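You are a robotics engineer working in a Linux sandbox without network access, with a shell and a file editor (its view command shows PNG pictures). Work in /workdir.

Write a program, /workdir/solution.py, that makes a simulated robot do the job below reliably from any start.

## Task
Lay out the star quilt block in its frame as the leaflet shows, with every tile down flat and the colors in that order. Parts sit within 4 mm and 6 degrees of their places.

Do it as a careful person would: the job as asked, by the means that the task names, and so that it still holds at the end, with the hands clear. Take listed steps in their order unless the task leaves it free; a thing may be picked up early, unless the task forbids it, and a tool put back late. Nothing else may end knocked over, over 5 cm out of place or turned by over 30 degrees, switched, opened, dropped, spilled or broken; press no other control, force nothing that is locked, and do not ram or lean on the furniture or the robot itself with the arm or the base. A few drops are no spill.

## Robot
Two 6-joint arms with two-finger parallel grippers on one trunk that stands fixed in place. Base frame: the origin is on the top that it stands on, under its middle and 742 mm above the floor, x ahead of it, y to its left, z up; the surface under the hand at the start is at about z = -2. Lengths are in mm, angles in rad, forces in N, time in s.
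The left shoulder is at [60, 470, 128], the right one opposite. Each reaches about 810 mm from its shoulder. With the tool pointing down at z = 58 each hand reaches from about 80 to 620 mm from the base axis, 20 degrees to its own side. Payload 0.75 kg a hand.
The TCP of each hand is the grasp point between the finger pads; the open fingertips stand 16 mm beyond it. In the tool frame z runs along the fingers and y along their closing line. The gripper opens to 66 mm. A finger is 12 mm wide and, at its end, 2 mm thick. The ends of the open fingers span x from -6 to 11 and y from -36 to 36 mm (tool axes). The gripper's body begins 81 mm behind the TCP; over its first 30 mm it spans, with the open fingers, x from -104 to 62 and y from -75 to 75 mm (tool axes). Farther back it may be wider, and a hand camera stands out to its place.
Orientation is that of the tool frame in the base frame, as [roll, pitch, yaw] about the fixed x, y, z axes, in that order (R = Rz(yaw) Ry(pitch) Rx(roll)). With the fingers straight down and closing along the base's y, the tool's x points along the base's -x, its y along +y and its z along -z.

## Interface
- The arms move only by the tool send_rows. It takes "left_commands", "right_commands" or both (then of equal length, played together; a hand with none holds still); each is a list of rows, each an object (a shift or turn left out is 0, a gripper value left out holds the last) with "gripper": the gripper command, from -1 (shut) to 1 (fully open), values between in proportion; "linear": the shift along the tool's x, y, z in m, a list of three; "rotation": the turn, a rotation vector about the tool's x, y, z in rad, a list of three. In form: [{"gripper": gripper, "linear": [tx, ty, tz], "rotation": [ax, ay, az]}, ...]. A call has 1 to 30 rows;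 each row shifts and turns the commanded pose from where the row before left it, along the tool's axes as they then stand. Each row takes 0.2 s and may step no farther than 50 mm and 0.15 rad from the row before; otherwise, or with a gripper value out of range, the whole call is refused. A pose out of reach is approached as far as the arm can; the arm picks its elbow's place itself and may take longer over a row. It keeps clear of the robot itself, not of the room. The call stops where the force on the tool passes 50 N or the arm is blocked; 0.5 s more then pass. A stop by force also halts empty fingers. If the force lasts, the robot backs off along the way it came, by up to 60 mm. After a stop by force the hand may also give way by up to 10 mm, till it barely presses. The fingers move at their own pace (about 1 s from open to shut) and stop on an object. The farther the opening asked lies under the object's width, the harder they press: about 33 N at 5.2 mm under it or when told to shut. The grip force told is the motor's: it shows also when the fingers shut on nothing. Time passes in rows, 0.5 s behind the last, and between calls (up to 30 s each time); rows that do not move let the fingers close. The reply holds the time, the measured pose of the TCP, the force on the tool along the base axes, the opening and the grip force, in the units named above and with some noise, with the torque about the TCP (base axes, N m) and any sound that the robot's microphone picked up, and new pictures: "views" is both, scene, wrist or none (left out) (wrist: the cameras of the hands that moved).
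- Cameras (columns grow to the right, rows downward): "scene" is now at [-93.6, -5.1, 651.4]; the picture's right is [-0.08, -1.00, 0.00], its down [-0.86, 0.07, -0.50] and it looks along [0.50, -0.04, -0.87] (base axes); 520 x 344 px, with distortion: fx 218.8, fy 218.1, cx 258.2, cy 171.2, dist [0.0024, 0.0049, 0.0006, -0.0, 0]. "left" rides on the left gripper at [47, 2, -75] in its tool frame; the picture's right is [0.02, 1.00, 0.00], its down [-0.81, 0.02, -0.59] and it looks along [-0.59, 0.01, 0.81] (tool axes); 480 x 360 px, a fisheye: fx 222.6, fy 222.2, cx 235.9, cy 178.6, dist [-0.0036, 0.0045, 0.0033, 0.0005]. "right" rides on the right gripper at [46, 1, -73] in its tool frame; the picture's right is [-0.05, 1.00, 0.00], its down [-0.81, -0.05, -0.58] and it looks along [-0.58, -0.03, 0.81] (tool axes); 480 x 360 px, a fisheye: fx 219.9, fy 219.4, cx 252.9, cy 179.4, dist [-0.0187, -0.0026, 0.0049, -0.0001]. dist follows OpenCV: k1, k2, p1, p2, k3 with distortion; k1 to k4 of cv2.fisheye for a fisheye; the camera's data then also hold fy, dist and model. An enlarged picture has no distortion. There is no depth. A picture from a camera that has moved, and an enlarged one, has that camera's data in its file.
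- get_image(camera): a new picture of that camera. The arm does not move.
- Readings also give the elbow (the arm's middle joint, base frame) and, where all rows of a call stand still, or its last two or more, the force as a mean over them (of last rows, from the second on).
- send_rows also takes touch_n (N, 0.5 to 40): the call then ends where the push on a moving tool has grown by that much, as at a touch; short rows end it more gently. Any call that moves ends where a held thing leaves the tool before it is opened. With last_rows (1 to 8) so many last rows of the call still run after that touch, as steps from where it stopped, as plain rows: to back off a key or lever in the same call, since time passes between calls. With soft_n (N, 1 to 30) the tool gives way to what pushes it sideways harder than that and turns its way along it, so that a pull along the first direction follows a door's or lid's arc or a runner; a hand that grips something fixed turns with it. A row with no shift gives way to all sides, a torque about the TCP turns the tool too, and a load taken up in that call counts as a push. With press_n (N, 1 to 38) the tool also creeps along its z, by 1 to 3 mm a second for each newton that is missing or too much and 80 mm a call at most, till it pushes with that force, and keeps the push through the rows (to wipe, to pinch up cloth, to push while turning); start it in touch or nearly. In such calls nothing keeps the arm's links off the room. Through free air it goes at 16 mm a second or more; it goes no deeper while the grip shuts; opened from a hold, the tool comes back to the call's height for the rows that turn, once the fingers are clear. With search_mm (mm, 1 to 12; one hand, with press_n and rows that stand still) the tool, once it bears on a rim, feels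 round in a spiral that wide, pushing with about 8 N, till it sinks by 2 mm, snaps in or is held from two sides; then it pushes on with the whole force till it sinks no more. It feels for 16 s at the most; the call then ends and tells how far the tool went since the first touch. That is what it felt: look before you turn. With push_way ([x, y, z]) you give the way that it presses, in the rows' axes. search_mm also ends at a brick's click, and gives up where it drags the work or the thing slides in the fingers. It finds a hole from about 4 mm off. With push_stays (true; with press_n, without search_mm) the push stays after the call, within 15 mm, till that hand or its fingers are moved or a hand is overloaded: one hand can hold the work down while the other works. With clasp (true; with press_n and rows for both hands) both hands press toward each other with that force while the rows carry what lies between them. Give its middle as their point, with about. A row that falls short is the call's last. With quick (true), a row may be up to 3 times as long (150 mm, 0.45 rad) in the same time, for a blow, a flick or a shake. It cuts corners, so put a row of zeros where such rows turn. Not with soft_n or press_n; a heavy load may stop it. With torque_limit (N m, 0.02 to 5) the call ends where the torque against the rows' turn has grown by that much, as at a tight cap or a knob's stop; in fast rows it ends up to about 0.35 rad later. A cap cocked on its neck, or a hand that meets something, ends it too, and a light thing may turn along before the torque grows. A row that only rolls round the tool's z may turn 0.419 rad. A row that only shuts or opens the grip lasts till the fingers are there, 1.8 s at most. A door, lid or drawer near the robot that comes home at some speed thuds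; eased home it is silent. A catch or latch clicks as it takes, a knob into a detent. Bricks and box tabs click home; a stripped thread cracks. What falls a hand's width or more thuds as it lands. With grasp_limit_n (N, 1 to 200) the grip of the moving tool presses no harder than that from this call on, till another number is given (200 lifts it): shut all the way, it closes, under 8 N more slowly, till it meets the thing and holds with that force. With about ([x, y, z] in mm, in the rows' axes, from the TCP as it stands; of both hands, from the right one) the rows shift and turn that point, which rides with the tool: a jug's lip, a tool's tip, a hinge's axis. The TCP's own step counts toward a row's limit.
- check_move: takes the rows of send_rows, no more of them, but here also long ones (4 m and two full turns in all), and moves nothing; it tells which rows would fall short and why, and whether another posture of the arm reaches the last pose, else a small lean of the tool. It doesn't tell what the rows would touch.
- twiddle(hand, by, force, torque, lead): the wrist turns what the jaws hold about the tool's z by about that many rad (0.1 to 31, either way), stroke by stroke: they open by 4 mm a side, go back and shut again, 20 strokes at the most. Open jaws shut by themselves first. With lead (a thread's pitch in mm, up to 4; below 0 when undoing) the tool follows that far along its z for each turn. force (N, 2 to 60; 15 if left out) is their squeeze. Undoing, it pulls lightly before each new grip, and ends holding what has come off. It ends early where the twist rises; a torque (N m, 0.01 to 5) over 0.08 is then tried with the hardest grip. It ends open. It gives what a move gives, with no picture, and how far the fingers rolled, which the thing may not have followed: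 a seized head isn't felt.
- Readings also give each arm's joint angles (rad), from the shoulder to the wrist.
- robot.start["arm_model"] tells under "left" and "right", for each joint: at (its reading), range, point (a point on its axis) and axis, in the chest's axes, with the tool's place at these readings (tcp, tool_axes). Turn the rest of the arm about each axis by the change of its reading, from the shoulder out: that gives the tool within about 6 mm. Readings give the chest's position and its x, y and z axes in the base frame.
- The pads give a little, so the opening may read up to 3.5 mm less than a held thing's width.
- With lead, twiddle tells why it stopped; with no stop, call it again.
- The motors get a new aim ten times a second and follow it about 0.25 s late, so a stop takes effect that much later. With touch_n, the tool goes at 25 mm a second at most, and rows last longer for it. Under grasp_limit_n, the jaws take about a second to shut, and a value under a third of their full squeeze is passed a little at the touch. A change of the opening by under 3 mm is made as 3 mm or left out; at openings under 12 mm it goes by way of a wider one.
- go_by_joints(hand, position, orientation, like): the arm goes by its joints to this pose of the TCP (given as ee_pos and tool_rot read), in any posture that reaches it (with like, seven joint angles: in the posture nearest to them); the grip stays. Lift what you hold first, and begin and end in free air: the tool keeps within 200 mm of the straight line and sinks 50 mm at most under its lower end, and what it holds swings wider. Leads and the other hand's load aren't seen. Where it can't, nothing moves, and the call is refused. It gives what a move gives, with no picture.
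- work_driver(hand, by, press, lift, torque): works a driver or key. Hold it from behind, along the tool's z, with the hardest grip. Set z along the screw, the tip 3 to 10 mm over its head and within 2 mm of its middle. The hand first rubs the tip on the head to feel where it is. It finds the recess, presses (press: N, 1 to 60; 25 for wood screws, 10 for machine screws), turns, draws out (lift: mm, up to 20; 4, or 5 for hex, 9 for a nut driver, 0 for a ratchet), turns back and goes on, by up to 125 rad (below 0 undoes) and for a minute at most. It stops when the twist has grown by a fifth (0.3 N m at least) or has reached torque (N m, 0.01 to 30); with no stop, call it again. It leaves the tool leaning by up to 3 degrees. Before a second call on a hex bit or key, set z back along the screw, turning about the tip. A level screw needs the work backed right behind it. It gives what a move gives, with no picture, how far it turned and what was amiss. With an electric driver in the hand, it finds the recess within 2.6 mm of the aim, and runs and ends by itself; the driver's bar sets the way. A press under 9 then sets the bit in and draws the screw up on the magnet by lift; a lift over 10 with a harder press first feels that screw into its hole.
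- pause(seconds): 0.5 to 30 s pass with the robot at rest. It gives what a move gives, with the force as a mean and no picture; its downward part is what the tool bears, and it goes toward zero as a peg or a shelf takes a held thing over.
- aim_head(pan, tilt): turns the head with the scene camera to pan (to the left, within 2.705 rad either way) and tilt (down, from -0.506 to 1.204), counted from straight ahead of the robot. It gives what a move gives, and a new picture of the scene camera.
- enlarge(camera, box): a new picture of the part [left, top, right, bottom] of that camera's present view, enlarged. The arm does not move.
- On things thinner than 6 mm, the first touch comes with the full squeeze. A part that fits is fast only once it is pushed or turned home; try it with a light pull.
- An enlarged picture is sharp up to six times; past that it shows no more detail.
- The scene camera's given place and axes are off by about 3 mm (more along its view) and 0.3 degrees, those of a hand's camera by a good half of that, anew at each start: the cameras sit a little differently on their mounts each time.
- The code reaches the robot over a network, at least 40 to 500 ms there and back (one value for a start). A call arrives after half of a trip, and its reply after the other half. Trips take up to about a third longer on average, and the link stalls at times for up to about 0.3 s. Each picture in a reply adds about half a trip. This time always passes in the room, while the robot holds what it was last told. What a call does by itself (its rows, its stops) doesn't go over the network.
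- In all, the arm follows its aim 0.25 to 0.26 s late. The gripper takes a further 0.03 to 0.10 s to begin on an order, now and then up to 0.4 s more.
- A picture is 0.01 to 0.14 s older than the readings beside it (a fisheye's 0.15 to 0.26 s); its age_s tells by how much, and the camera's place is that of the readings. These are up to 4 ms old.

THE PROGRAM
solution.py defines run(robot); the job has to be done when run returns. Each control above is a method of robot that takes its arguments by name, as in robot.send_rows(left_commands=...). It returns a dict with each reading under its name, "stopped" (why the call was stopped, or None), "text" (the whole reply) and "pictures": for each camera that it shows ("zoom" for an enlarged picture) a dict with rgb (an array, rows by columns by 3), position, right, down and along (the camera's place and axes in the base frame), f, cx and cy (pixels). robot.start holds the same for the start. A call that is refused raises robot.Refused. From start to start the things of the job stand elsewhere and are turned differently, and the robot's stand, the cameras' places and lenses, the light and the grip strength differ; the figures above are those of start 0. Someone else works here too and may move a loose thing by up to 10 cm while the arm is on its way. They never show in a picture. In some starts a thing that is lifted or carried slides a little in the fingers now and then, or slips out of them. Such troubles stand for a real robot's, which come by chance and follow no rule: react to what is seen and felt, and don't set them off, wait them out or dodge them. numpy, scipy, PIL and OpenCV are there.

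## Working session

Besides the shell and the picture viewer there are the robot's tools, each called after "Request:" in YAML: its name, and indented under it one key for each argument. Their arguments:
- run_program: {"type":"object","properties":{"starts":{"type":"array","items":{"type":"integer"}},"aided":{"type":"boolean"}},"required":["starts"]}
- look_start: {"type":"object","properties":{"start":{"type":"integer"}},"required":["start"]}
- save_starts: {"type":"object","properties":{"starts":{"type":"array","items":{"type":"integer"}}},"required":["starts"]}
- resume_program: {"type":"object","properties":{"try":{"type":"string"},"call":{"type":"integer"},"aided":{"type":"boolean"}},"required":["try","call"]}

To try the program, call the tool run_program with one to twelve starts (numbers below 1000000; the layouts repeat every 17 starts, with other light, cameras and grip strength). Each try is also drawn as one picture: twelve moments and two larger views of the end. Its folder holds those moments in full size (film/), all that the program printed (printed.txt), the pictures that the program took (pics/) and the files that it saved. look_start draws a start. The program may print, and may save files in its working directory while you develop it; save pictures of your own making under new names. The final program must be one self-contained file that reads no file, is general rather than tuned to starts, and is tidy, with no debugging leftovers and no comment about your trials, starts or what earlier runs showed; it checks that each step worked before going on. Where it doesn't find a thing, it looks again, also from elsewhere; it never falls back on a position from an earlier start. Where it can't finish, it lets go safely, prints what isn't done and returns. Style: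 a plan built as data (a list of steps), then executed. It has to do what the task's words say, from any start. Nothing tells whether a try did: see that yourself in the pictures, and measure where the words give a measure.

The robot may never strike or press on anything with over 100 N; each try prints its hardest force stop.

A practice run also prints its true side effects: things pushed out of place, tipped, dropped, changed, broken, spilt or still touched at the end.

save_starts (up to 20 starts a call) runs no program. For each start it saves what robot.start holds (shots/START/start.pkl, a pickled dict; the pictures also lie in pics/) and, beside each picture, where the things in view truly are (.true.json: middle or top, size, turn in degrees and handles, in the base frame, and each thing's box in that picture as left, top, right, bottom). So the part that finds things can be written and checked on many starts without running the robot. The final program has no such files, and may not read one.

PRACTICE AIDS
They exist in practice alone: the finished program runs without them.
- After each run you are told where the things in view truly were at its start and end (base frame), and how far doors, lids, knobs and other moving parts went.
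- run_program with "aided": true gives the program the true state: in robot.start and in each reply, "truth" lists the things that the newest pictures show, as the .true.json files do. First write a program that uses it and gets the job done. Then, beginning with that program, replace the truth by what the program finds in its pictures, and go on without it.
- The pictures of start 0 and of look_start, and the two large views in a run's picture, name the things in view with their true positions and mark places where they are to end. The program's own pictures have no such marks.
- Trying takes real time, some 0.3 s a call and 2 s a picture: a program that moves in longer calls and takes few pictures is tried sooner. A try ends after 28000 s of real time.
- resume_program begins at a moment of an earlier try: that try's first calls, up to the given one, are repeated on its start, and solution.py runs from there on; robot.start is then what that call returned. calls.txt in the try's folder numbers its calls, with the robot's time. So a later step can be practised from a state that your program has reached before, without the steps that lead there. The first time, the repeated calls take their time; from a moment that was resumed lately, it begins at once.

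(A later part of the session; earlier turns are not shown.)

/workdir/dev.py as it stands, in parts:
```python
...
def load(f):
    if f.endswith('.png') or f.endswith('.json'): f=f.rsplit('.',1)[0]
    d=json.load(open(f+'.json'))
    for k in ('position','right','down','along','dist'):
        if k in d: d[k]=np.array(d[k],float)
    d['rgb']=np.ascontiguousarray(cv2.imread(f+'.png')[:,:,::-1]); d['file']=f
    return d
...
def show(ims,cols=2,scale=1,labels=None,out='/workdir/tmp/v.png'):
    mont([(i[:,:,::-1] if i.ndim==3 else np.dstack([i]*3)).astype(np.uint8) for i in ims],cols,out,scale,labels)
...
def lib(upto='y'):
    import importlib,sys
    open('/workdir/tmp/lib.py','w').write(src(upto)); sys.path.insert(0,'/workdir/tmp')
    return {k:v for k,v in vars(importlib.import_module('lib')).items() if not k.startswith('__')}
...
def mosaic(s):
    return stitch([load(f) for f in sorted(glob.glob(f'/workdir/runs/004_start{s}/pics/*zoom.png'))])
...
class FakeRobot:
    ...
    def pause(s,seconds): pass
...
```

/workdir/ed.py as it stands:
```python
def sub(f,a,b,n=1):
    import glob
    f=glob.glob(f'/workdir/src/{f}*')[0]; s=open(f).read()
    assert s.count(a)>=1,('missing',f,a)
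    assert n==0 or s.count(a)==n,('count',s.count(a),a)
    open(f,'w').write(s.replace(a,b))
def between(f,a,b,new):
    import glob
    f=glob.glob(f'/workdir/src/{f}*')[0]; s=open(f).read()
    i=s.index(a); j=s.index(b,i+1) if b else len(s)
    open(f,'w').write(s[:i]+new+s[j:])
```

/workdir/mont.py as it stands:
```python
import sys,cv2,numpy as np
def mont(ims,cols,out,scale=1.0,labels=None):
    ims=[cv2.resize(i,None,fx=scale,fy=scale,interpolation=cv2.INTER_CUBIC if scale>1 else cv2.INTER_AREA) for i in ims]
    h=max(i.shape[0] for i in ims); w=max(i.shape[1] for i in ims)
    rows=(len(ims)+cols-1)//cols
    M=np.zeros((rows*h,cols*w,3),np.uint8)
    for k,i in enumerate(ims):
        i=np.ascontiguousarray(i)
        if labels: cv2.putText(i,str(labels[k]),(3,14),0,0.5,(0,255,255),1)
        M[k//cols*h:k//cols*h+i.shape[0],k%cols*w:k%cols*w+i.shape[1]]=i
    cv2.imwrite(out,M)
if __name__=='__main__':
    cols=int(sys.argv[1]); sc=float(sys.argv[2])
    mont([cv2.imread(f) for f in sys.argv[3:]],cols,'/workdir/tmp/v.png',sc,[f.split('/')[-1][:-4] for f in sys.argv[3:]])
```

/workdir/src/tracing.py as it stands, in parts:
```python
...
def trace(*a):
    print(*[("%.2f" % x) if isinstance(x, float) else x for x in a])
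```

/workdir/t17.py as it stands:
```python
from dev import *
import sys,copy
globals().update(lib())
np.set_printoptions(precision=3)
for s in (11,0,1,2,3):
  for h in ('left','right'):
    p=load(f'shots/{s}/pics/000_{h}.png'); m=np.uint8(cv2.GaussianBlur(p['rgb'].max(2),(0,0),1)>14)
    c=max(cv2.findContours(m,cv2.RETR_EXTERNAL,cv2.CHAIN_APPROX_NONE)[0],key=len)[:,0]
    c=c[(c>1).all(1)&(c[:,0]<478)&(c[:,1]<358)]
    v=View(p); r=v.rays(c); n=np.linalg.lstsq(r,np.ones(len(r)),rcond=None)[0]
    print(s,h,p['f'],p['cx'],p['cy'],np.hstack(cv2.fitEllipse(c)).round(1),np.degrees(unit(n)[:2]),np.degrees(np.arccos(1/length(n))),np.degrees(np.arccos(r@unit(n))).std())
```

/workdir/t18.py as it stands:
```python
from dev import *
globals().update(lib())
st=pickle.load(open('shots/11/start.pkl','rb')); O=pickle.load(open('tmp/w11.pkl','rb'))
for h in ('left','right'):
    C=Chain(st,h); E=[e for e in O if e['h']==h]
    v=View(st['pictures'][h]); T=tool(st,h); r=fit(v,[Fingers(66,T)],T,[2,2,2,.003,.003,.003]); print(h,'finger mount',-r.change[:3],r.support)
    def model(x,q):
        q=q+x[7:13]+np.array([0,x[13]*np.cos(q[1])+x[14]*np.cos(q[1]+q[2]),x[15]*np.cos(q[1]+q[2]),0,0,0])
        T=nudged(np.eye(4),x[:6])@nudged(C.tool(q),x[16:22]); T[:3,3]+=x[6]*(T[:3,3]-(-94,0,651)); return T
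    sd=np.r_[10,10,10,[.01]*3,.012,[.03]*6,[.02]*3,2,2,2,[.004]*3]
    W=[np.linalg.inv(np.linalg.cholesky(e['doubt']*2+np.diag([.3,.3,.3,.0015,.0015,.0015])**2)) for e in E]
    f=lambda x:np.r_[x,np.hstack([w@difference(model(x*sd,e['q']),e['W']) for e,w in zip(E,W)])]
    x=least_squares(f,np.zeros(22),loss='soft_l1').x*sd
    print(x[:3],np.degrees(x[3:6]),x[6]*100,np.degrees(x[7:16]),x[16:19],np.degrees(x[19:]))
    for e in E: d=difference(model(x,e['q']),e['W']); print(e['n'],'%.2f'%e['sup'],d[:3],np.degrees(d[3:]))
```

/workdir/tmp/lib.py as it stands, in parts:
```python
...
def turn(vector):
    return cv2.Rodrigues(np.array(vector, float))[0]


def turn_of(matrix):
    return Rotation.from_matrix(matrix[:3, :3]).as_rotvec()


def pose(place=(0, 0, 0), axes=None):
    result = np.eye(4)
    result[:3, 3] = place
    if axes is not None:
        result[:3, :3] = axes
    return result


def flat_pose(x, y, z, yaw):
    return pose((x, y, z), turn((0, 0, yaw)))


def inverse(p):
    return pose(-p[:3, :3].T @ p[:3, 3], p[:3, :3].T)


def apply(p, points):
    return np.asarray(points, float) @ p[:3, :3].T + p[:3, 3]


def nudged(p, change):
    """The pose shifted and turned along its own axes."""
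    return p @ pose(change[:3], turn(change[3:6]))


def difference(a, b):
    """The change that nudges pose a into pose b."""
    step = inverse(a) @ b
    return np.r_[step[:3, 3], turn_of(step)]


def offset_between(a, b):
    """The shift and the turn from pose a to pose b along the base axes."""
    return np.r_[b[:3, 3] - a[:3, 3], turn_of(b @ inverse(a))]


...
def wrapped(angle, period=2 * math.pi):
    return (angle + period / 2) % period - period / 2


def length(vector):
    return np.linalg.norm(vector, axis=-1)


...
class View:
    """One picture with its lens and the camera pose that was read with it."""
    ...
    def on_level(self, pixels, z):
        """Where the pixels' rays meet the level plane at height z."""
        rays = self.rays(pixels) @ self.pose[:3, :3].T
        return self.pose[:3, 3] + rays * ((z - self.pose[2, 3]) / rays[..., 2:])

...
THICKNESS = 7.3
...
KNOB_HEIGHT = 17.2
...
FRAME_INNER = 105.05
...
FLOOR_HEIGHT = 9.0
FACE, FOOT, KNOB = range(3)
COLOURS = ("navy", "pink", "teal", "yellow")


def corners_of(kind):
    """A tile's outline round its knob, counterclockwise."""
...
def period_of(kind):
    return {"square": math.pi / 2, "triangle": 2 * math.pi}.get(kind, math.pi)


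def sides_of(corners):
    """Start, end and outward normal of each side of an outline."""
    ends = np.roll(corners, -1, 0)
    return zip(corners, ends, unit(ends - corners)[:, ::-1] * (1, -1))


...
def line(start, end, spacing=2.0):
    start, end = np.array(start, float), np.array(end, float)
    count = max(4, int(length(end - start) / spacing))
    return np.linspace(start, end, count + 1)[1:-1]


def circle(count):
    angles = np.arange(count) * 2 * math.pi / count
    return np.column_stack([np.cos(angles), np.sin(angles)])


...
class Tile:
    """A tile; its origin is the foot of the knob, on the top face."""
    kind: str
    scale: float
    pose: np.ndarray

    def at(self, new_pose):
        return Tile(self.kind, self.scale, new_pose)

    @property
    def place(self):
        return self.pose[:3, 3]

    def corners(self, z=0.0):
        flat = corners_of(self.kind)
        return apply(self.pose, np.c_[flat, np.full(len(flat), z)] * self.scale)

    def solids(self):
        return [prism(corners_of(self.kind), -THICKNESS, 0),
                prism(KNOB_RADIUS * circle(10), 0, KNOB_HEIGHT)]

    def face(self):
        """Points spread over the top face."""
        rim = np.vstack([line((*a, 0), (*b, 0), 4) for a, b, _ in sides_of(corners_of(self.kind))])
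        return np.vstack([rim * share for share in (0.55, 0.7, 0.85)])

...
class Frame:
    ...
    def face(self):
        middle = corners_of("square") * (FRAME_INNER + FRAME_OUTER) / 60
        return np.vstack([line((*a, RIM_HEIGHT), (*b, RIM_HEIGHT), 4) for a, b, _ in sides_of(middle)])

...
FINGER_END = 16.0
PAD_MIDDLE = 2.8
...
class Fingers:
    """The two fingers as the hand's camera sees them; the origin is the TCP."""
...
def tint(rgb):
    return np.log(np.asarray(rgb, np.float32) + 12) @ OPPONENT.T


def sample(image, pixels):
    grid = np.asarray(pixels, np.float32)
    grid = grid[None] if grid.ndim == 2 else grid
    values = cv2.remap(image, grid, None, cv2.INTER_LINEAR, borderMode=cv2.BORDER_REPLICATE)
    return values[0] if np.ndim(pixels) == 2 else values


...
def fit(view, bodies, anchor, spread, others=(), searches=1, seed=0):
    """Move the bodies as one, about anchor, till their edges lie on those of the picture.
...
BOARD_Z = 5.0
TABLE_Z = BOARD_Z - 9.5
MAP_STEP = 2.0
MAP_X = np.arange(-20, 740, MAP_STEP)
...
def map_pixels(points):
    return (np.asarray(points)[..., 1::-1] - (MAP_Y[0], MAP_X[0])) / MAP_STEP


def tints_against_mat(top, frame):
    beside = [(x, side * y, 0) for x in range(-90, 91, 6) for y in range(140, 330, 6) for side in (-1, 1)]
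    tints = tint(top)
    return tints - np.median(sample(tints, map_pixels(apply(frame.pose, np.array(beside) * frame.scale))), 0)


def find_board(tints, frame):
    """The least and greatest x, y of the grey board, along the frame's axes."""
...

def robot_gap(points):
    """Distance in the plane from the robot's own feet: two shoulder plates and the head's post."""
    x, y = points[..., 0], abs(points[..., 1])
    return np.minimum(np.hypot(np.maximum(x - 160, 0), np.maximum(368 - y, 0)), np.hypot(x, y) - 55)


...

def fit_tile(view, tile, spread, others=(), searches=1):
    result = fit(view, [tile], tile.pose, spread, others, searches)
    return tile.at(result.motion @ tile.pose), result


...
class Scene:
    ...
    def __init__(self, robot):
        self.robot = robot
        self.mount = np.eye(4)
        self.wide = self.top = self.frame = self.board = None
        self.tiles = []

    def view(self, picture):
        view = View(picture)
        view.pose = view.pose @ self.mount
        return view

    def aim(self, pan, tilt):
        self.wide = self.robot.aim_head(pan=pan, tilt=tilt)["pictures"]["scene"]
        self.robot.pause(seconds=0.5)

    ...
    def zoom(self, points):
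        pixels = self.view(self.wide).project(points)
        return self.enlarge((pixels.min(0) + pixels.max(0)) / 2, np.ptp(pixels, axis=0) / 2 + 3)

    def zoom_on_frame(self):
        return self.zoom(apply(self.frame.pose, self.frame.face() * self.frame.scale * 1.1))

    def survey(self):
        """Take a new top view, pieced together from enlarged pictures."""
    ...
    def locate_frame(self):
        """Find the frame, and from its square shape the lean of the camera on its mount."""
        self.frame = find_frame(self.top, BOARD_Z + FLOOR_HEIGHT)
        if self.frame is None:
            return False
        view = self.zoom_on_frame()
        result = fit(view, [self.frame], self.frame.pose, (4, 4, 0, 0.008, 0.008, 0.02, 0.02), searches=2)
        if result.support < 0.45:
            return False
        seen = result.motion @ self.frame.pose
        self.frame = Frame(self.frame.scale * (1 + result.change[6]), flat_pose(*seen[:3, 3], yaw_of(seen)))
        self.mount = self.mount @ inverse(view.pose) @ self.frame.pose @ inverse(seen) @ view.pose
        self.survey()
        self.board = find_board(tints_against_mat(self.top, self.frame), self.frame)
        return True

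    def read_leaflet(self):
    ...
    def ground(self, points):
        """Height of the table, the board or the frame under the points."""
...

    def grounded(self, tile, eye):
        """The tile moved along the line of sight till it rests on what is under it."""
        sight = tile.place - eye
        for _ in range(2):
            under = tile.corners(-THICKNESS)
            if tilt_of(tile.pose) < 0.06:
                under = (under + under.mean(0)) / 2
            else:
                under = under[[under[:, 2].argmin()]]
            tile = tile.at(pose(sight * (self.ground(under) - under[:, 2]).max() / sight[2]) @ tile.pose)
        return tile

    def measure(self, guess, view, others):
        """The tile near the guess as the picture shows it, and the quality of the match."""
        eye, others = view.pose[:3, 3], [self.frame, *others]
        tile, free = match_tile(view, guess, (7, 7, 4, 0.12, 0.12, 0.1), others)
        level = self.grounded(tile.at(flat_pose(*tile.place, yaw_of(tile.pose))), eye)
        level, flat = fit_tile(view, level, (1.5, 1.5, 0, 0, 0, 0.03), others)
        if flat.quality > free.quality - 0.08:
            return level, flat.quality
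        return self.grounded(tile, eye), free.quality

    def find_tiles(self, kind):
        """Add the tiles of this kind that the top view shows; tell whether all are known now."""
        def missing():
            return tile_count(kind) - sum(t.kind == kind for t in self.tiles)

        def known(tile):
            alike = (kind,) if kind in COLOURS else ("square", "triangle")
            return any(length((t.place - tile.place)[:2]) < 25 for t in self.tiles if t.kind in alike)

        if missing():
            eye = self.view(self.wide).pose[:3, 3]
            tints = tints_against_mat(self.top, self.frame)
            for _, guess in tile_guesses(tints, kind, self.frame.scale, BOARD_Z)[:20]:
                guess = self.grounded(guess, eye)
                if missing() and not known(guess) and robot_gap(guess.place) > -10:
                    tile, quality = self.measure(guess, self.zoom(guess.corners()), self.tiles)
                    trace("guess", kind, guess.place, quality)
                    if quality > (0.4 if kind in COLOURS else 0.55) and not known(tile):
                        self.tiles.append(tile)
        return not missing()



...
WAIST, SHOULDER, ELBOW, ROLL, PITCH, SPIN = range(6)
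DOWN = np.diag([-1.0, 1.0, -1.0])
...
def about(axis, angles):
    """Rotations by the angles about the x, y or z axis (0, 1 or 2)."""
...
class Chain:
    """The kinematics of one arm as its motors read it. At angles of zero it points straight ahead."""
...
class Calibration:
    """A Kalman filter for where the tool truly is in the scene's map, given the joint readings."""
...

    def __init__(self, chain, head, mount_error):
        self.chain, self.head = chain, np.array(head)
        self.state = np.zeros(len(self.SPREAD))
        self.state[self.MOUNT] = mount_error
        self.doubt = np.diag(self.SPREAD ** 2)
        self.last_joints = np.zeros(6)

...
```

View /workdir/tmp/v.png

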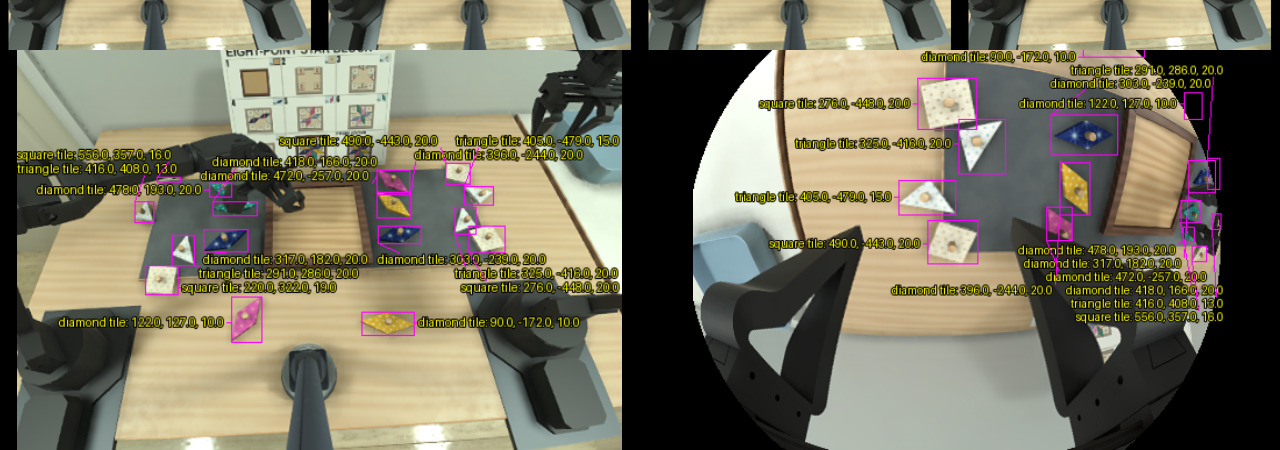

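```bash
cd /workdir && export OMP_NUM_THREADS=1 && python3 -c "
from dev import *
globals().update(lib())
v=View(mosaic(11)); e=v.pose[:3,3]
b=v.on_level(np.array([(297,173),(543,174)])/.4,-4); w=length(b[0]-b[1]); print(b,w)
for z in range(0,300,20):
    t=v.on_level(np.array([(286,4),(562,4)])/.4,z); print(z,'%.0f %.0f'%(length(t[0]-t[1]),np.degrees(np.arctan2(z+4,t[:,0].mean()-b[:,0].mean()))),end=' | ')
"
```

```text
[[ 557.58  167.24   -4.  ]
 [ 555.32 -264.87   -4.  ]] 432.117732873843
0 653 0 | 20 633 3 | 40 614 5 | 60 594 8 | 80 574 12 | 100 554 16 | 120 534 20 | 140 514 26 | 160 495 32 | 180 475 39 | 200 455 47 | 220 435 56 | 240 415 65 | 260 395 73 | 280 375 82 | 
```

```bash
cd /workdir && export OMP_NUM_THREADS=1 && python3 - <<'E'
from ed import *
sub('d_','def robot_gap(points):','''def find_stand(top, frame, eye, start):
    """The leaflet along the frame's axes: x of its foot, y of both ends, and how far it leans back per mm up."""
    tints, eye = tint(cv2.GaussianBlur(top, (0, 0), 0.7)), apply(inverse(frame.pose), eye)

    def contrast(points, across):
        flat = eye + (points - eye) * (eye[2] + FLOOR_HEIGHT) / (eye[2] - points[:, 2:])
        a, b = (sample(tints, map_pixels(apply(frame.pose, flat + side * np.array(across)))) for side in (-4, 4))
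        return length(np.median(a - b, 0))

    def ends(lean):
        return [max((contrast(line((foot, y, -15), (foot + 90 * lean, y, 75), 4), (0, 1, 0)), y)
                    for y in side * np.arange(120, 340, 3)) for side in (-1, 1)]

    foot = max(start + np.arange(8, 60), key=lambda x: contrast(line((x, -130, -15), (x, 130, -15)), (1, 0, 0)))
    lean = max(np.arange(0, 1, 0.05), key=lambda guess: sum(score for score, _ in ends(guess)))
    return foot, [y for _, y in ends(lean)], lean


def robot_gap(points):''')
sub('d_','''self.frame), self.frame)
        return True''','''self.frame), self.frame)
        self.stand = find_stand(self.top, self.frame, self.eye, self.board[1, 0])
        return True''')
sub('d_','self.frame = self.board = None','self.frame = self.board = self.stand = None')
sub('d_','''    def aim(self, pan''','''    @property
    def eye(self):
        return self.view(self.wide).pose[:3, 3]

    def aim(self, pan''')
sub('d_','''            eye = self.view(self.wide).pose[:3, 3]
''','')
sub('d_','self.grounded(guess, eye)','self.grounded(guess, self.eye)')
E
python3 -c "
from dev import *
globals().update(lib())
for s in range(12):
    S=pickle.load(open(f'tmp/scene{s}.pkl','rb')); print(s,find_stand(S.top,S.frame,S.eye,S.board[1,0]))
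"
```

```text
0 (np.float64(199.5092578907478), [np.int64(-168), np.int64(210)], np.float64(0.5))
1 (np.float64(200.67784302153837), [np.int64(-171), np.int64(213)], np.float64(0.65))
2 (np.float64(196.0668542462298), [np.int64(-171), np.int64(207)], np.float64(0.65))
3 (np.float64(200.26808627626994), [np.int64(-171), np.int64(171)], np.float64(0.65))
4 (np.float64(198.36753790520712), [np.int64(-168), np.int64(210)], np.float64(0.4))
5 (np.float64(199.9072725920446), [np.int64(-168), np.int64(210)], np.float64(0.4))
6 (np.float64(216.02399724443038), [np.int64(-147), np.int64(279)], np.float64(0.5))
7 (np.float64(201.7487565810249), [np.int64(-171), np.int64(171)], np.float64(0.45))
8 (np.float64(195.61674145720593), [np.int64(-168), np.int64(210)], np.float64(0.65))
9 (np.float64(198.67420283494093), [np.int64(-183), np.int64(204)], np.float64(0.45))
10 (np.float64(198.6050019869453), [np.int64(-168), np.int64(210)], np.float64(0.45))
11 (np.float64(201.2493929357059), [np.int64(-171), np.int64(213)], np.float64(0.5))
```

```bash
cd /workdir && export OMP_NUM_THREADS=1 && python3 - <<'E'
from ed import *
between('d_','def find_stand','def robot_gap(points):','''def find_stand(tints, frame, start):
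    """The leaflet's foot beyond x = start, along the frame's axes: its x, and the y of both ends."""
    def contrast(points, across):
        a, b = (sample(tints, map_pixels(apply(frame.pose, points + side * np.array(across)))) for side in (-5, 5))
        return length(np.median(a - b, 0) * (0.5, 1.5, 2))

    foot = max(start + np.arange(10, 60), key=lambda x: contrast(line((x, -130, 0), (x, 130, 0)), (1, 0, 0)))
    ends = [max(side * np.arange(120, 340, 2),
                key=lambda y: contrast(line((foot + 2, y, 0), (foot + 16, y, 0)), (0, 1, 0))) for side in (-1, 1)]
    return foot, *ends


''')
sub('d_','''        self.board = find_board(tints_against_mat(self.top, self.frame), self.frame)
        self.stand = find_stand(self.top, self.frame, self.eye, self.board[1, 0])''','''        tints = tints_against_mat(self.top, self.frame)
        self.board = find_board(tints, self.frame)
        self.stand = find_stand(tints, self.frame, self.board[1, 0])''')
E
python3 -c "
from dev import *
globals().update(lib())
for s in range(12):
    S=pickle.load(open(f'tmp/scene{s}.pkl','rb')); S.stand=find_stand(tints_against_mat(S.top,S.frame),S.frame,S.board[1,0]); print(s,np.array(S.stand)); pickle.dump(S,open(f'tmp/scene{s}.pkl','wb'))
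"
```

```text
0 [ 193.51 -208.    208.  ]
1 [ 193.68 -210.    210.  ]
2 [ 189.07 -210.    206.  ]
3 [ 192.27 -214.    212.  ]
4 [ 190.37 -210.    210.  ]
5 [ 190.91 -210.    210.  ]
6 [ 209.02 -148.    280.  ]
7 [ 195.75 -212.    214.  ]
8 [ 189.62 -208.    208.  ]
9 [ 190.67 -226.    202.  ]
10 [ 191.61 -210.    210.  ]
11 [ 194.25 -212.    212.  ]
```

```bash
cd /workdir && export OMP_NUM_THREADS=1 && cat > src/f_motion.py <<'E'


# ---------------------------------------------------------------- moving the arms

class Trouble(Exception):
    """A step went wrong in a way that calls for a new look at the scene."""


FULL_OPENING = 66.0


class Arm:
    """One arm: it tracks the commanded pose and works its joints through their friction."""

    # How far from its goal each joint tends to come to rest after a small move.
    SCATTER = np.radians((0.04, 0.05, 0.1, 0.14, 0.14, 0.12))
    # How far the aim has to lead each joint to move it backward and forward, with the arm stretched.
    LEADS = np.radians([(-0.28, -2.0, -1.0, -0.15, -0.4, -0.35), (0.28, -0.35, 0.05, 0.15, -0.05, 0.35)])

    def __init__(self, robot, side):
        self.robot, self.side = robot, side
        self.chain = Chain(robot.start, side)
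        self.read(robot.start)
        view = View(robot.start["pictures"][side])
        self.mount = inverse(self.reading) @ view.pose
        fingers = fit(view, [Fingers(FULL_OPENING, self.reading)], self.reading, (2, 2, 2, 0.003, 0.003, 0.003))
        self.calibration = Calibration(self.chain, robot.start["pictures"]["scene"]["position"],
                                       -fingers.change[:6] * (fingers.support > 0.6))
        self.aim = None
        self.extra_leads = np.zeros((2, 6))

    def read(self, reply):
        axes = Rotation.from_euler("xyz", reply[f"{self.side}_tool_rot"]).as_matrix()
        self.reading = pose(reply[f"{self.side}_ee_pos"], axes)
        self.joints = self.chain.joints(self.reading)
        self.opening = reply[f"{self.side}_opening"]

    @property
    def tool(self):
        """Where the tool truly is."""
        return self.calibration.tool(self.joints)

    def reset_aim(self):
        """Make the commanded pose a known one: a little above the present reading."""
        reply = self.robot.pause(seconds=0.5)
        self.read(reply)
        aim = self.joints + self.leads(self.joints).mean(0) - (0, 0.02, 0, 0, 0, 0)
        tool = self.chain.tool(aim)
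        self.read(self.robot.go_by_joints(
            hand=self.side, position=tool[:3, 3].tolist(), like=list(reply[f"{self.side}_joint angles"]),
            orientation=Rotation.from_matrix(tool[:3, :3]).as_euler("xyz").tolist()))
        self.aim = aim

    def send(self, rows):
        reply = self.robot.send_rows(**{f"{self.side}_commands": rows})
        self.read(reply)
        if reply["stopped"] or "out of reach" in reply["text"]:
            self.aim = None
            trace("STOP", reply["text"][:400])
            raise Trouble(f"the {self.side} arm stopped: {reply['stopped'] or 'out of reach'}")

    def open_to(self, opening):
        self.send([{"gripper": 2 * opening / FULL_OPENING - 1}])

    def leads(self, joints):
        stretch = (np.cos(joints[SHOULDER]) + np.cos(joints[SHOULDER] + joints[ELBOW])) / 2
        return self.LEADS * (1, stretch, 1, 1, 1, 1) + self.extra_leads

    def drive(self, path):
        """Take the joints through these angles, one row each; the aim of a resting joint lies between its leads."""
        if self.aim is None:
            self.reset_aim()
        aims = [self.aim]
        for last, joints in zip([self.joints, *path], path):
            share = np.clip(0.5 + (joints - last) / 0.0004, 0, 1)
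            aims.append(joints + (self.leads(joints) * [1 - share, share]).sum(0))
        rows = []
        for a, b in zip(aims, aims[1:]):
            whole = difference(self.chain.tool(a), self.chain.tool(b))
            count = 2 + int(max(length(whole[:3]) / 44, length(whole[3:]) / 0.135))
            tools = [self.chain.tool(joints) for joints in np.linspace(a, b, count)]
            for step in map(difference, tools, tools[1:]):
                rows.append({"linear": (step[:3] / 1000).tolist(), "rotation": step[3:].tolist()})
        for first in range(0, len(rows), 30):
            self.send(rows[first:first + 30])
        self.aim = aims[-1]

    def line(self, start, end, step=30.0):
        """Tool poses on a straight line that ease in and out, turning the way that the wrist can."""
        def bearing(place):
            return math.atan2(*(place - self.chain.shoulder)[1::-1])

        def split(tool):
            heading, spin = math.atan2(-tool[0, 1], tool[1, 1]), self.calibration.joints(tool)[SPIN]
            return wrapped(heading - bearing(tool[:3, 3]) + spin) - spin, about(2, -heading) @ tool[:3, :3]

        (first_turn, first_lean), (last_turn, last_lean) = split(start), split(end)
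        shift, lean = (end - start)[:3, 3], turn_of(first_lean.T @ last_lean)
        count = 3 + int(1.6 * max(length(shift) / step, abs(last_turn - first_turn) / 0.11, length(lean) / 0.08))
        tools = []
        for share in (1 - np.cos(np.linspace(0, math.pi, count + 1)[1:])) / 2:
            place = start[:3, 3] + share * shift
            heading = bearing(place) + first_turn + share * (last_turn - first_turn)
            tools.append(pose(place, about(2, heading) @ first_lean @ turn(share * lean)))
        return tools

    def glide(self, target, step=12.0):
        self.drive(self.calibration.joints(self.line(self.tool, target, step)))
        trace("glide", offset_between(target, self.tool) * DEG)

    def best_turns(self, goal, tolerance):
        """Joint turns toward the goal that leave at rest each joint whose move isn't worth its scatter."""
        jacobian = self.chain.jacobian(goal) / np.array(tolerance)[:, None]
        error = jacobian @ (goal - self.joints)
        risks = (jacobian ** 2).sum(0) * self.SCATTER ** 2
        best, least = np.zeros(6), np.inf
        for code in range(1, 64):
            chosen = (code >> np.arange(6)) & 1
            turns = np.linalg.lstsq(jacobian * chosen, error, rcond=None)[0] * chosen
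            cost = ((error - jacobian @ turns) ** 2).sum() + risks @ chosen
            if cost < least:
                best, least = turns, cost
        return best

    def nudge(self, target, tolerance, free=True):
        """One small move toward the target; in free air, what it misses by corrects the leads."""
        turns = self.best_turns(self.calibration.joints(target), tolerance)
        goal = self.joints + turns
        self.drive([goal - turns / 2, goal])
        if free:
            missed = np.clip(goal - self.joints, -0.008, 0.008)
            self.extra_leads = np.clip(self.extra_leads + 0.4 * missed * [turns < 0, turns > 0], -0.015, 0.015)
        trace("nudge", np.degrees(turns), np.degrees(self.joints - goal), offset_between(target, self.tool) * DEG)

    def settle(self, target, tolerance, tries=8, free=True):
        """Nudge the tool to the target; tell whether it got within the tolerance."""
        for left in range(tries, -1, -1):
            tips = [nudged(p, (0, 0, FINGER_END, 0, 0, 0)) for p in (self.tool, target)]
            if (abs(offset_between(*tips)) < tolerance).all():
                return True
            if left:
                self.nudge(target, tolerance, free)
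        return False
E
grep -n "mount" t18.py t19.py t17.py | head; sed -n 1,30p t19.py
```

```text
t18.py:6:    v=View(st['pictures'][h]); T=tool(st,h); r=fit(v,[Fingers(66,T)],T,[2,2,2,.003,.003,.003]); print(h,'finger mount',-r.change[:3],r.support)
from dev import *
globals().update(lib())
log,cv=pickle.load(open('runs/008_start11/log.pkl','rb')); C=Chain.__new__(Chain); vars(C).update(cv)
A=np.array([l[1] for l in log]); Q=np.array([l[2] for l in log]); JA=np.array([l[4] for l in log])[:,[0,1,3,4,5,6]]*(-1,1,1,-1,1,-1); JA=JA-(JA-Q).mean(0)
def J(q):
    t=[C.tool(q+s) for s in 1e-4*np.eye(7,6,-1)]; return np.column_stack([offset_between(t[0],x)/1e-4 for x in t[1:]])*np.array([.001]*3+[1]*3)[:,None]
tau=np.array([J(l[2]).T@np.r_[l[6],l[5]] for l in log])
for k,j in enumerate((4,3,5)):
    for ph in (0,1): s=slice(60*k+30*ph+6,60*k+30*ph+30); print(j,ph,tau[s,j].mean().round(2),tau[s,j].std().round(2),np.degrees(A-JA)[s,j].mean().round(2))
for i in range(120,180): print(i,'%.1f'%np.degrees(A[i,5]-A[0,5]),np.int32(np.round(np.degrees(JA[i]-A[0])*10))[3:],tau[i,3:],end=' | ' if i%2==0 else '\n')
```

```bash
cd /workdir && export OMP_NUM_THREADS=1 && python3 - <<'E'
from ed import *
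between('f_','        self.mount = inverse(self.reading) @ view.pose','        self.aim = None','''        fingers = fit(view, [Fingers(FULL_OPENING, self.reading)], self.reading, (2, 2, 2, 0.003, 0.003, 0.003))
        self.mount = inverse(nudged(self.reading, fingers.change * (fingers.support > 0.6))) @ view.pose
        self.calibration = Calibration(self.chain, robot.start["pictures"]["scene"]["position"])
        trace("fingers", fingers.change[:3], fingers.support)
''')
sub('e_','def __init__(self, chain, head, mount_error):','def __init__(self, chain, head):')
sub('e_','''        self.state[self.MOUNT] = mount_error
''','')
sub('d_','MAP_STEP = 2.0','STAND_LEAN = 0.45\nMAP_STEP = 2.0')
sub('d_','''    def grounded(self''','''    def upright_gap(self, points):
        """Distance of the points from the leaflet, the head's post and the shoulders."""
        x, y, z = np.moveaxis(apply(inverse(self.frame.pose), points), -1, 0)
        foot, right, left = self.stand
        leaflet = np.maximum(0.9 * (foot + STAND_LEAN * (z + FLOOR_HEIGHT) - x), np.maximum(right - y, y - left))
        x, y = points[..., 0], abs(points[..., 1])
        return np.minimum(leaflet, np.minimum(np.hypot(x, y) - 40, np.hypot(x - 60, y - 470) - 65))

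    def clearance(self, points):
        """Distance of the points from what stands up, and above the knobs of any tiles."""
        tops = self.ground(points) + (THICKNESS + KNOB_HEIGHT) * self.frame.scale
        return np.minimum(self.upright_gap(points), 2 * (points[..., 2] - tops))

    def grounded(self''')
open('src/d_scene.py','a').write('''
    def in_frame(self, tile):
        return abs(apply(inverse(self.frame.pose), tile.place)[:2]).max() < FRAME_INNER * self.frame.scale

    def update(self, tiles, view=None):
        """Measure the tiles anew, and forget those that no longer show."""
        for tile in tiles:
            others = [t for t in self.tiles if t is not tile]
            found, quality = self.measure(tile, view or self.zoom(tile.corners()), others, 2.0)
            trace("seen", tile.kind, difference(tile.pose, found.pose) * DEG, quality)
            tile.pose = found.pose
            if quality < least_quality(tile.kind):
                self.tiles.remove(tile)

    def find_all(self):
        return all([self.find_tiles(kind) for kind in KINDS])

    def review(self, everything):
        """Look again at the tiles in the frame, or at all; search for any that have gone."""
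        self.update([t for t in self.tiles[::-1] if self.in_frame(t)], self.zoom_on_frame())
        if everything:
            self.update([t for t in self.tiles if not self.in_frame(t)])
        if len(self.tiles) < sum(map(tile_count, KINDS)):
            self.survey()
            self.find_all()
''')
sub('d_','def measure(self, guess, view, others):','def measure(self, guess, view, others, doubt=7.0):')
sub('d_','(7, 7, 4, 0.12, 0.12, 0.1)','doubt * np.array((1, 1, 0.6, 0.017, 0.017, 0.014))')
sub('d_','quality > (0.4 if kind in COLOURS else 0.55)','quality > least_quality(kind)')
sub('d_','def fit_tile(','''def least_quality(kind):
    return 0.4 if kind in COLOURS else 0.55


def fit_tile(''')
sub('b_','COLOURS = ("navy", "pink", "teal", "yellow")','COLOURS = ("navy", "pink", "teal", "yellow")\nKINDS = ("square", "triangle", *COLOURS)')
E
cat > src/g_plan.py <<'E'


# ---------------------------------------------------------------- choosing grips and routes

CRUISE_Z = BOARD_Z + 85
HEADINGS = np.arange(24) * math.pi / 12
# The tool's lean about its closing line, with what it costs in the camera's view of the tile.
LEANS, LEAN_COSTS = np.radians((-27, -14, 0, 10, 20, 27)), np.array((6, 3.5, 1.2, 0.4, 0, 0.2))
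GRIPS = np.array([[pose((0, 0, 10.5), about(2, heading) @ DOWN @ about(1, lean)) @ pose((-PAD_MIDDLE, 0, -9))
                   for heading in HEADINGS] for lean in LEANS])
HAND_POINTS = np.array([(x, y, z) for x in (-104, -20, 62) for y in (-75, 0, 75) for z in (-81, -140)]
                       + [(x, y, -43) for x in (-30, 26) for y in (-55, 55)]
                       + [(70, y, -65) for y in (-25, 25)], float)
IMPOSSIBLE = 200.0
RELAY_COST = 4.0


def cruising(tools):
    tools = np.array(tools)
    tools[..., 2, 3] = np.maximum(tools[..., 2, 3], CRUISE_Z)
    return tools


def margins(arm, scene, tools):
    """For each tool pose, the room left to each of the arm's limits; 1 is comfortable and 0 is none."""
    joints = arm.calibration.joints(tools)
    low = np.maximum(arm.chain.low, (-2.2, -9, 0.22, -1.4, 0.2, -3.0))
    high = np.minimum(arm.chain.high, (2.2, 9, 9, 1.4, 9, 3.0))
    points = np.swapaxes(tools[..., :3, :3] @ HAND_POINTS.T + tools[..., :3, 3:], -1, -2)
    return np.concatenate([np.minimum(joints - low, high - joints) / (0.1, 0.08, 0.25, 0.4, 0.2, 0.2),
                           (scene.clearance(points).min(-1, keepdims=True) - 6) / 15], -1)


def grip_costs(arm, scene, tile_poses):
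    """How awkward each grip is on a tile at each of these poses, by lean and heading."""
    tools = np.asarray(tile_poses)[..., None, None, :, :] @ GRIPS
    room = np.minimum(margins(arm, scene, tools), margins(arm, scene, cruising(tools)))
    return (np.maximum(room, 0.01) ** -2).sum(-1)


def variants(kind, slot):
    """The poses in which a tile fills the slot."""
    return [nudged(slot, (0, 0, 0, 0, 0, yaw)) for yaw in np.arange(0, 6.2, period_of(kind))]


@dataclass
class Move:
    """One carry: which arm takes the tile by which grip, and to which pose."""
    cost: float
    arm: Arm
    tile: Tile
    grip: np.ndarray
    goal: np.ndarray


def cheapest(arms, tile, goals, costs):
    """The best move from costs by arm, goal, lean and heading."""
    arm, goal, lean, heading = index = np.unravel_index(np.argmin(costs), costs.shape)
    return Move(costs[index], arms[arm], tile, GRIPS[lean, heading], goals[goal])


def gap_between(a, b):
    """Gap between two convex outlines, below zero where they overlap."""
    return max(((other - start) @ normal).min()
               for own, other in ((a, b), (b, a)) for start, _, normal in sides_of(own))


def free_spots(scene, tile):
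    """Level places outside the frame where the tile can lie at any turn."""
    radius = length(corners_of(tile.kind)).max() * tile.scale + 6
    rims = np.vstack([apply(t.pose, t.face() * t.scale / 0.85) for t in scene.tiles if t is not tile]
                     + [apply(scene.frame.pose, scene.frame.face() * scene.frame.scale * 1.08)])
    spots = []
    for x in np.arange(70, 520, 15):
        for y in np.arange(-300, 301, 15):
            middle = np.array((x, y, BOARD_Z))
            ring = middle + radius * np.c_[circle(12), np.zeros(12)]
            levels = scene.ground(ring)
            if (np.ptp(levels) == 0 and levels[0] <= BOARD_Z and length((rims - middle)[:, :2]).min() > radius
                    and min(robot_gap(ring).min(), scene.upright_gap(ring).min()) > 5):
                spots.append(pose((x, y, levels[0] + THICKNESS * tile.scale)))
    return spots[::1 + len(spots) // 80]


def plan_move(arms, scene, tile, slot, random):
    """The best way to bring the tile to the slot, or to a spot from where a second move can."""
    goals = variants(tile.kind, slot)
    take = np.array([grip_costs(arm, scene, [tile.pose]) for arm in arms])
    take = take + tile.failures * random.uniform(0, 1.5, take.shape)
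    lay = np.array([grip_costs(arm, scene, goals) for arm in arms]) + LEAN_COSTS[:, None]
    direct = cheapest(arms, tile, goals, take + lay)
    spots = free_spots(scene, tile) if direct.cost > RELAY_COST + take.min() + lay.min() else []
    if not spots:
        return direct
    there = np.array([grip_costs(arm, scene, spots) for arm in arms])
    there = np.concatenate([np.roll(there, -k, -1) for k in range(len(HEADINGS))], 1)
    spots = [nudged(spot, (0, 0, 0, 0, 0, yaw)) for yaw in HEADINGS for spot in spots]
    onward = (there + lay.min(1, keepdims=True)).min((0, 2, 3), keepdims=True)
    relay = cheapest(arms, tile, spots, take + there + 0.3 * LEAN_COSTS[:, None] + onward + RELAY_COST)
    return min(direct, relay, key=lambda move: move.cost)


def route(arm, scene, start, end):
    """Tool poses from start to end, bent toward the open space before the shoulder as far as is needed."""
    hub = np.array((340, 0.66 * arm.chain.shoulder[1], CRUISE_Z))
    enough = min(1.0, margins(arm, scene, np.array([start, end])).min() - 0.15)
    best, most = None, -np.inf
    for pull in (0, 0.15, 0.3, 0.6, 1):
        stops = [pose(pull * (hub - p[:3, 3])) @ p for p in (start, end)]
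        for stop, p in zip(stops, (start, end)):
            stop[:3, :3] = about(2, arm.bearing(stop[:3, 3]) - arm.bearing(p[:3, 3])) @ p[:3, :3]
        stops = [start, *stops, end] if pull else [start, end]
        tools = np.array([tool for a, b in zip(stops, stops[1:]) for tool in arm.line(a, b)])
        room = margins(arm, scene, tools).min()
        if room > most:
            best, most = tools, room
        if most >= enough:
            break
    trace("route", len(best), pull, most, enough)
    return best
E
python3 - <<'E'
from ed import *
sub('f_','''        def bearing(place):
            return math.atan2(*(place - self.chain.shoulder)[1::-1])

''','')
sub('f_','- bearing(tool','- self.bearing(tool')
sub('f_','= bearing(place)','= self.bearing(place)')
sub('f_','    def line(self','''    def bearing(self, place):
        return math.atan2(*(place - self.chain.shoulder)[1::-1])

    def line(self''')
sub('b_','''    scale: float
    pose: np.ndarray

    def at(''','''    scale: float
    pose: np.ndarray
    failures: int = 0

    def at(''')
E
cat > t21.py <<'E'
from dev import *
import time,sys
globals().update(lib())
import lib as B
B.trace=lambda *a:None
def slots(S):
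    s=S.frame.scale; out=[]
    for k in range(4): out.append(('square',flat_pose(0,0,0,k*np.pi/2)@flat_pose(73.7*s,73.7*s,7.3*s,0)))
    for k in range(4): out.append(('triangle',flat_pose(0,0,0,k*np.pi/2)@flat_pose(0,-86.96*s,7.3*s,0)))
    for k in (0,4,1,5,2,6,3,7): out.append((COLOURS[k%4],flat_pose(0,0,0,(k-1.5)*np.pi/4)@flat_pose(56.4*s,0,7.3*s,0)))
    return [(k,S.frame.pose@p) for k,p in out]
for s in range(12):
    S=pickle.load(open(f'tmp/scene{s}.pkl','rb'))
    class R: start=pickle.load(open(f'shots/{s}/start.pkl','rb'))
    arms=[Arm(R,h) for h in ('left','right')]; t0=time.time(); out=[]; sl=slots(S)
    from scipy.optimize import linear_sum_assignment
    for kind in KINDS:
        T=[t for t in S.tiles if t.kind==kind]; Q=[p for k,p in sl if k==kind]
        M=[[plan_move(arms,S,t,q,np.random.default_rng(0)) for q in Q] for t in T]
        for i,j in zip(*linear_sum_assignment([[m.cost for m in r] for r in M])):
            m=M[i][j]; a=m.arm; tools=route(a,S,cruising(m.tile.pose@m.grip),cruising(m.goal@m.grip))
            out.append('%s%.1f/%d%s'%(a.side[0],m.cost,round(np.degrees(np.arcsin(m.grip[2,0]))),'' if S.in_frame(m.tile.at(m.goal)) else 'R')+('!%.1f'%margins(a,S,tools).min() if margins(a,S,tools).min()<.5 else ''))
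            T[i].pose=Q[j]
    print(s,S.frame.pose[:2,3].round(),' '.join(out),'%.1fs'%(time.time()-t0))
E
python3 t21.py
```

```text
0 [309. -19.] l0.7/20 r0.9/20 l0.7/20 r0.8/20 r0.7/20 l0.8/20 r0.7/20 l0.7/20 r0.8/20 r0.9/20 l1.0/20 l0.7/20 l0.8/20 l0.8/20 r0.7/20 r0.7/20 0.4s
1 [351. -18.] r0.7/20 r0.7/20 l0.7/20 l0.7/20 l0.7/20 r0.9/20 l0.7/20 r0.7/20 l0.7/20 l1.3/20 l0.8/20 r0.9/20 r0.7/20 r0.9/20 r0.9/20 l0.9/20 0.4s
2 [388. -62.] l0.9/20 l0.8/20 r0.8/20 r0.6/20 l0.8/20 l0.8/20 r0.8/20 r0.7/20 l0.8/20 r0.9/20 r2.5/27 l1.0/20 r0.7/20 r0.9/20 l0.9/20 r0.7/20 1.6s
3 [398.  33.] r0.9/20 r0.8/20 l0.8/20 l0.8/20 r0.8/20 r0.8/20 l1.0/20 l0.7/20 r1.5/20 l0.7/20 l0.9/20 l0.8/20 r2.3/27 r0.9/20 l0.8/20 r0.8/20 1.4s
4 [366. -28.] r0.8/20 r0.7/20 l0.9/20 l0.7/20 r0.9/20 l0.8/20 r0.7/20 l0.7/20 r0.7/20 r1.1/20 l0.9/20 r0.8/20 l1.0/20 l0.8/20 l0.9/20 r0.8/20 0.9s
5 [ 361. -123.] r0.7/20 l0.7/20 l2.3/27 r0.7/20 r0.7/20 l0.9/20 r0.9/20 l1.1/20 l1.7/27 r0.7/20 l1.3/20 r2.3/27 r0.7/20 r1.2/20 r0.7/20 r1.4/20 2.9s
6 [362. -69.] r0.8/20 l0.9/20 l0.9/20 r0.6/20 r0.6/20 r0.8/20 l1.0/20 l0.7/20 r0.7/20 r0.8/20 r0.9/20 l0.9/20 l1.0/20 l1.3/20 r0.7/20 r0.8/20 1.3s
7 [346.  66.] r0.7/20 r1.1/20 l1.3/27 l0.8/20 l0.7/20 r0.8/20 l0.7/20 r0.8/20 r0.9/20 l0.7/20 r1.0/20 l0.8/20 l1.1/20 r0.9/20 r0.7/20 l0.7/20 1.4s
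8 [383.  54.] r1.0/20 r0.7/20 l0.7/20 l0.8/20 r0.9/20 r0.8/20 l0.9/20 l0.6/20 r1.0/20 l1.6/20 l0.8/20 l0.7/20 r0.9/20 r2.4/27 r0.9/20 l0.8/20 1.5s
9 [334. -26.] l0.7/20 r0.7/20 l0.7/20 r0.8/20 l0.7/20 r0.7/20 l0.7/20 r0.9/20 r0.7/20 l0.8/20 r0.8/20 r0.9/20 l0.8/20 l0.8/20 l0.8/20 r0.8/20 0.4s
10 [365.  69.] r0.7/20 l0.7/20 r1.4/20 l0.7/20 l0.6/20 l0.7/20 r0.8/20 r0.8/20 r0.9/20 l0.7/20 l0.7/20 l1.1/20 l0.7/20 r0.9/20 r1.0/20 r4.0/27 2.1s
11 [352. -43.] r0.7/20 r0.7/20 l0.9/20 l0.8/20 l0.7/20 r0.8/20 l0.7/20 r0.6/20 r0.7/20 l0.8/20 l1.0/20 r0.9/20 l1.1/20 l1.0/20 r0.7/20 r0.9/20 1.5s
```

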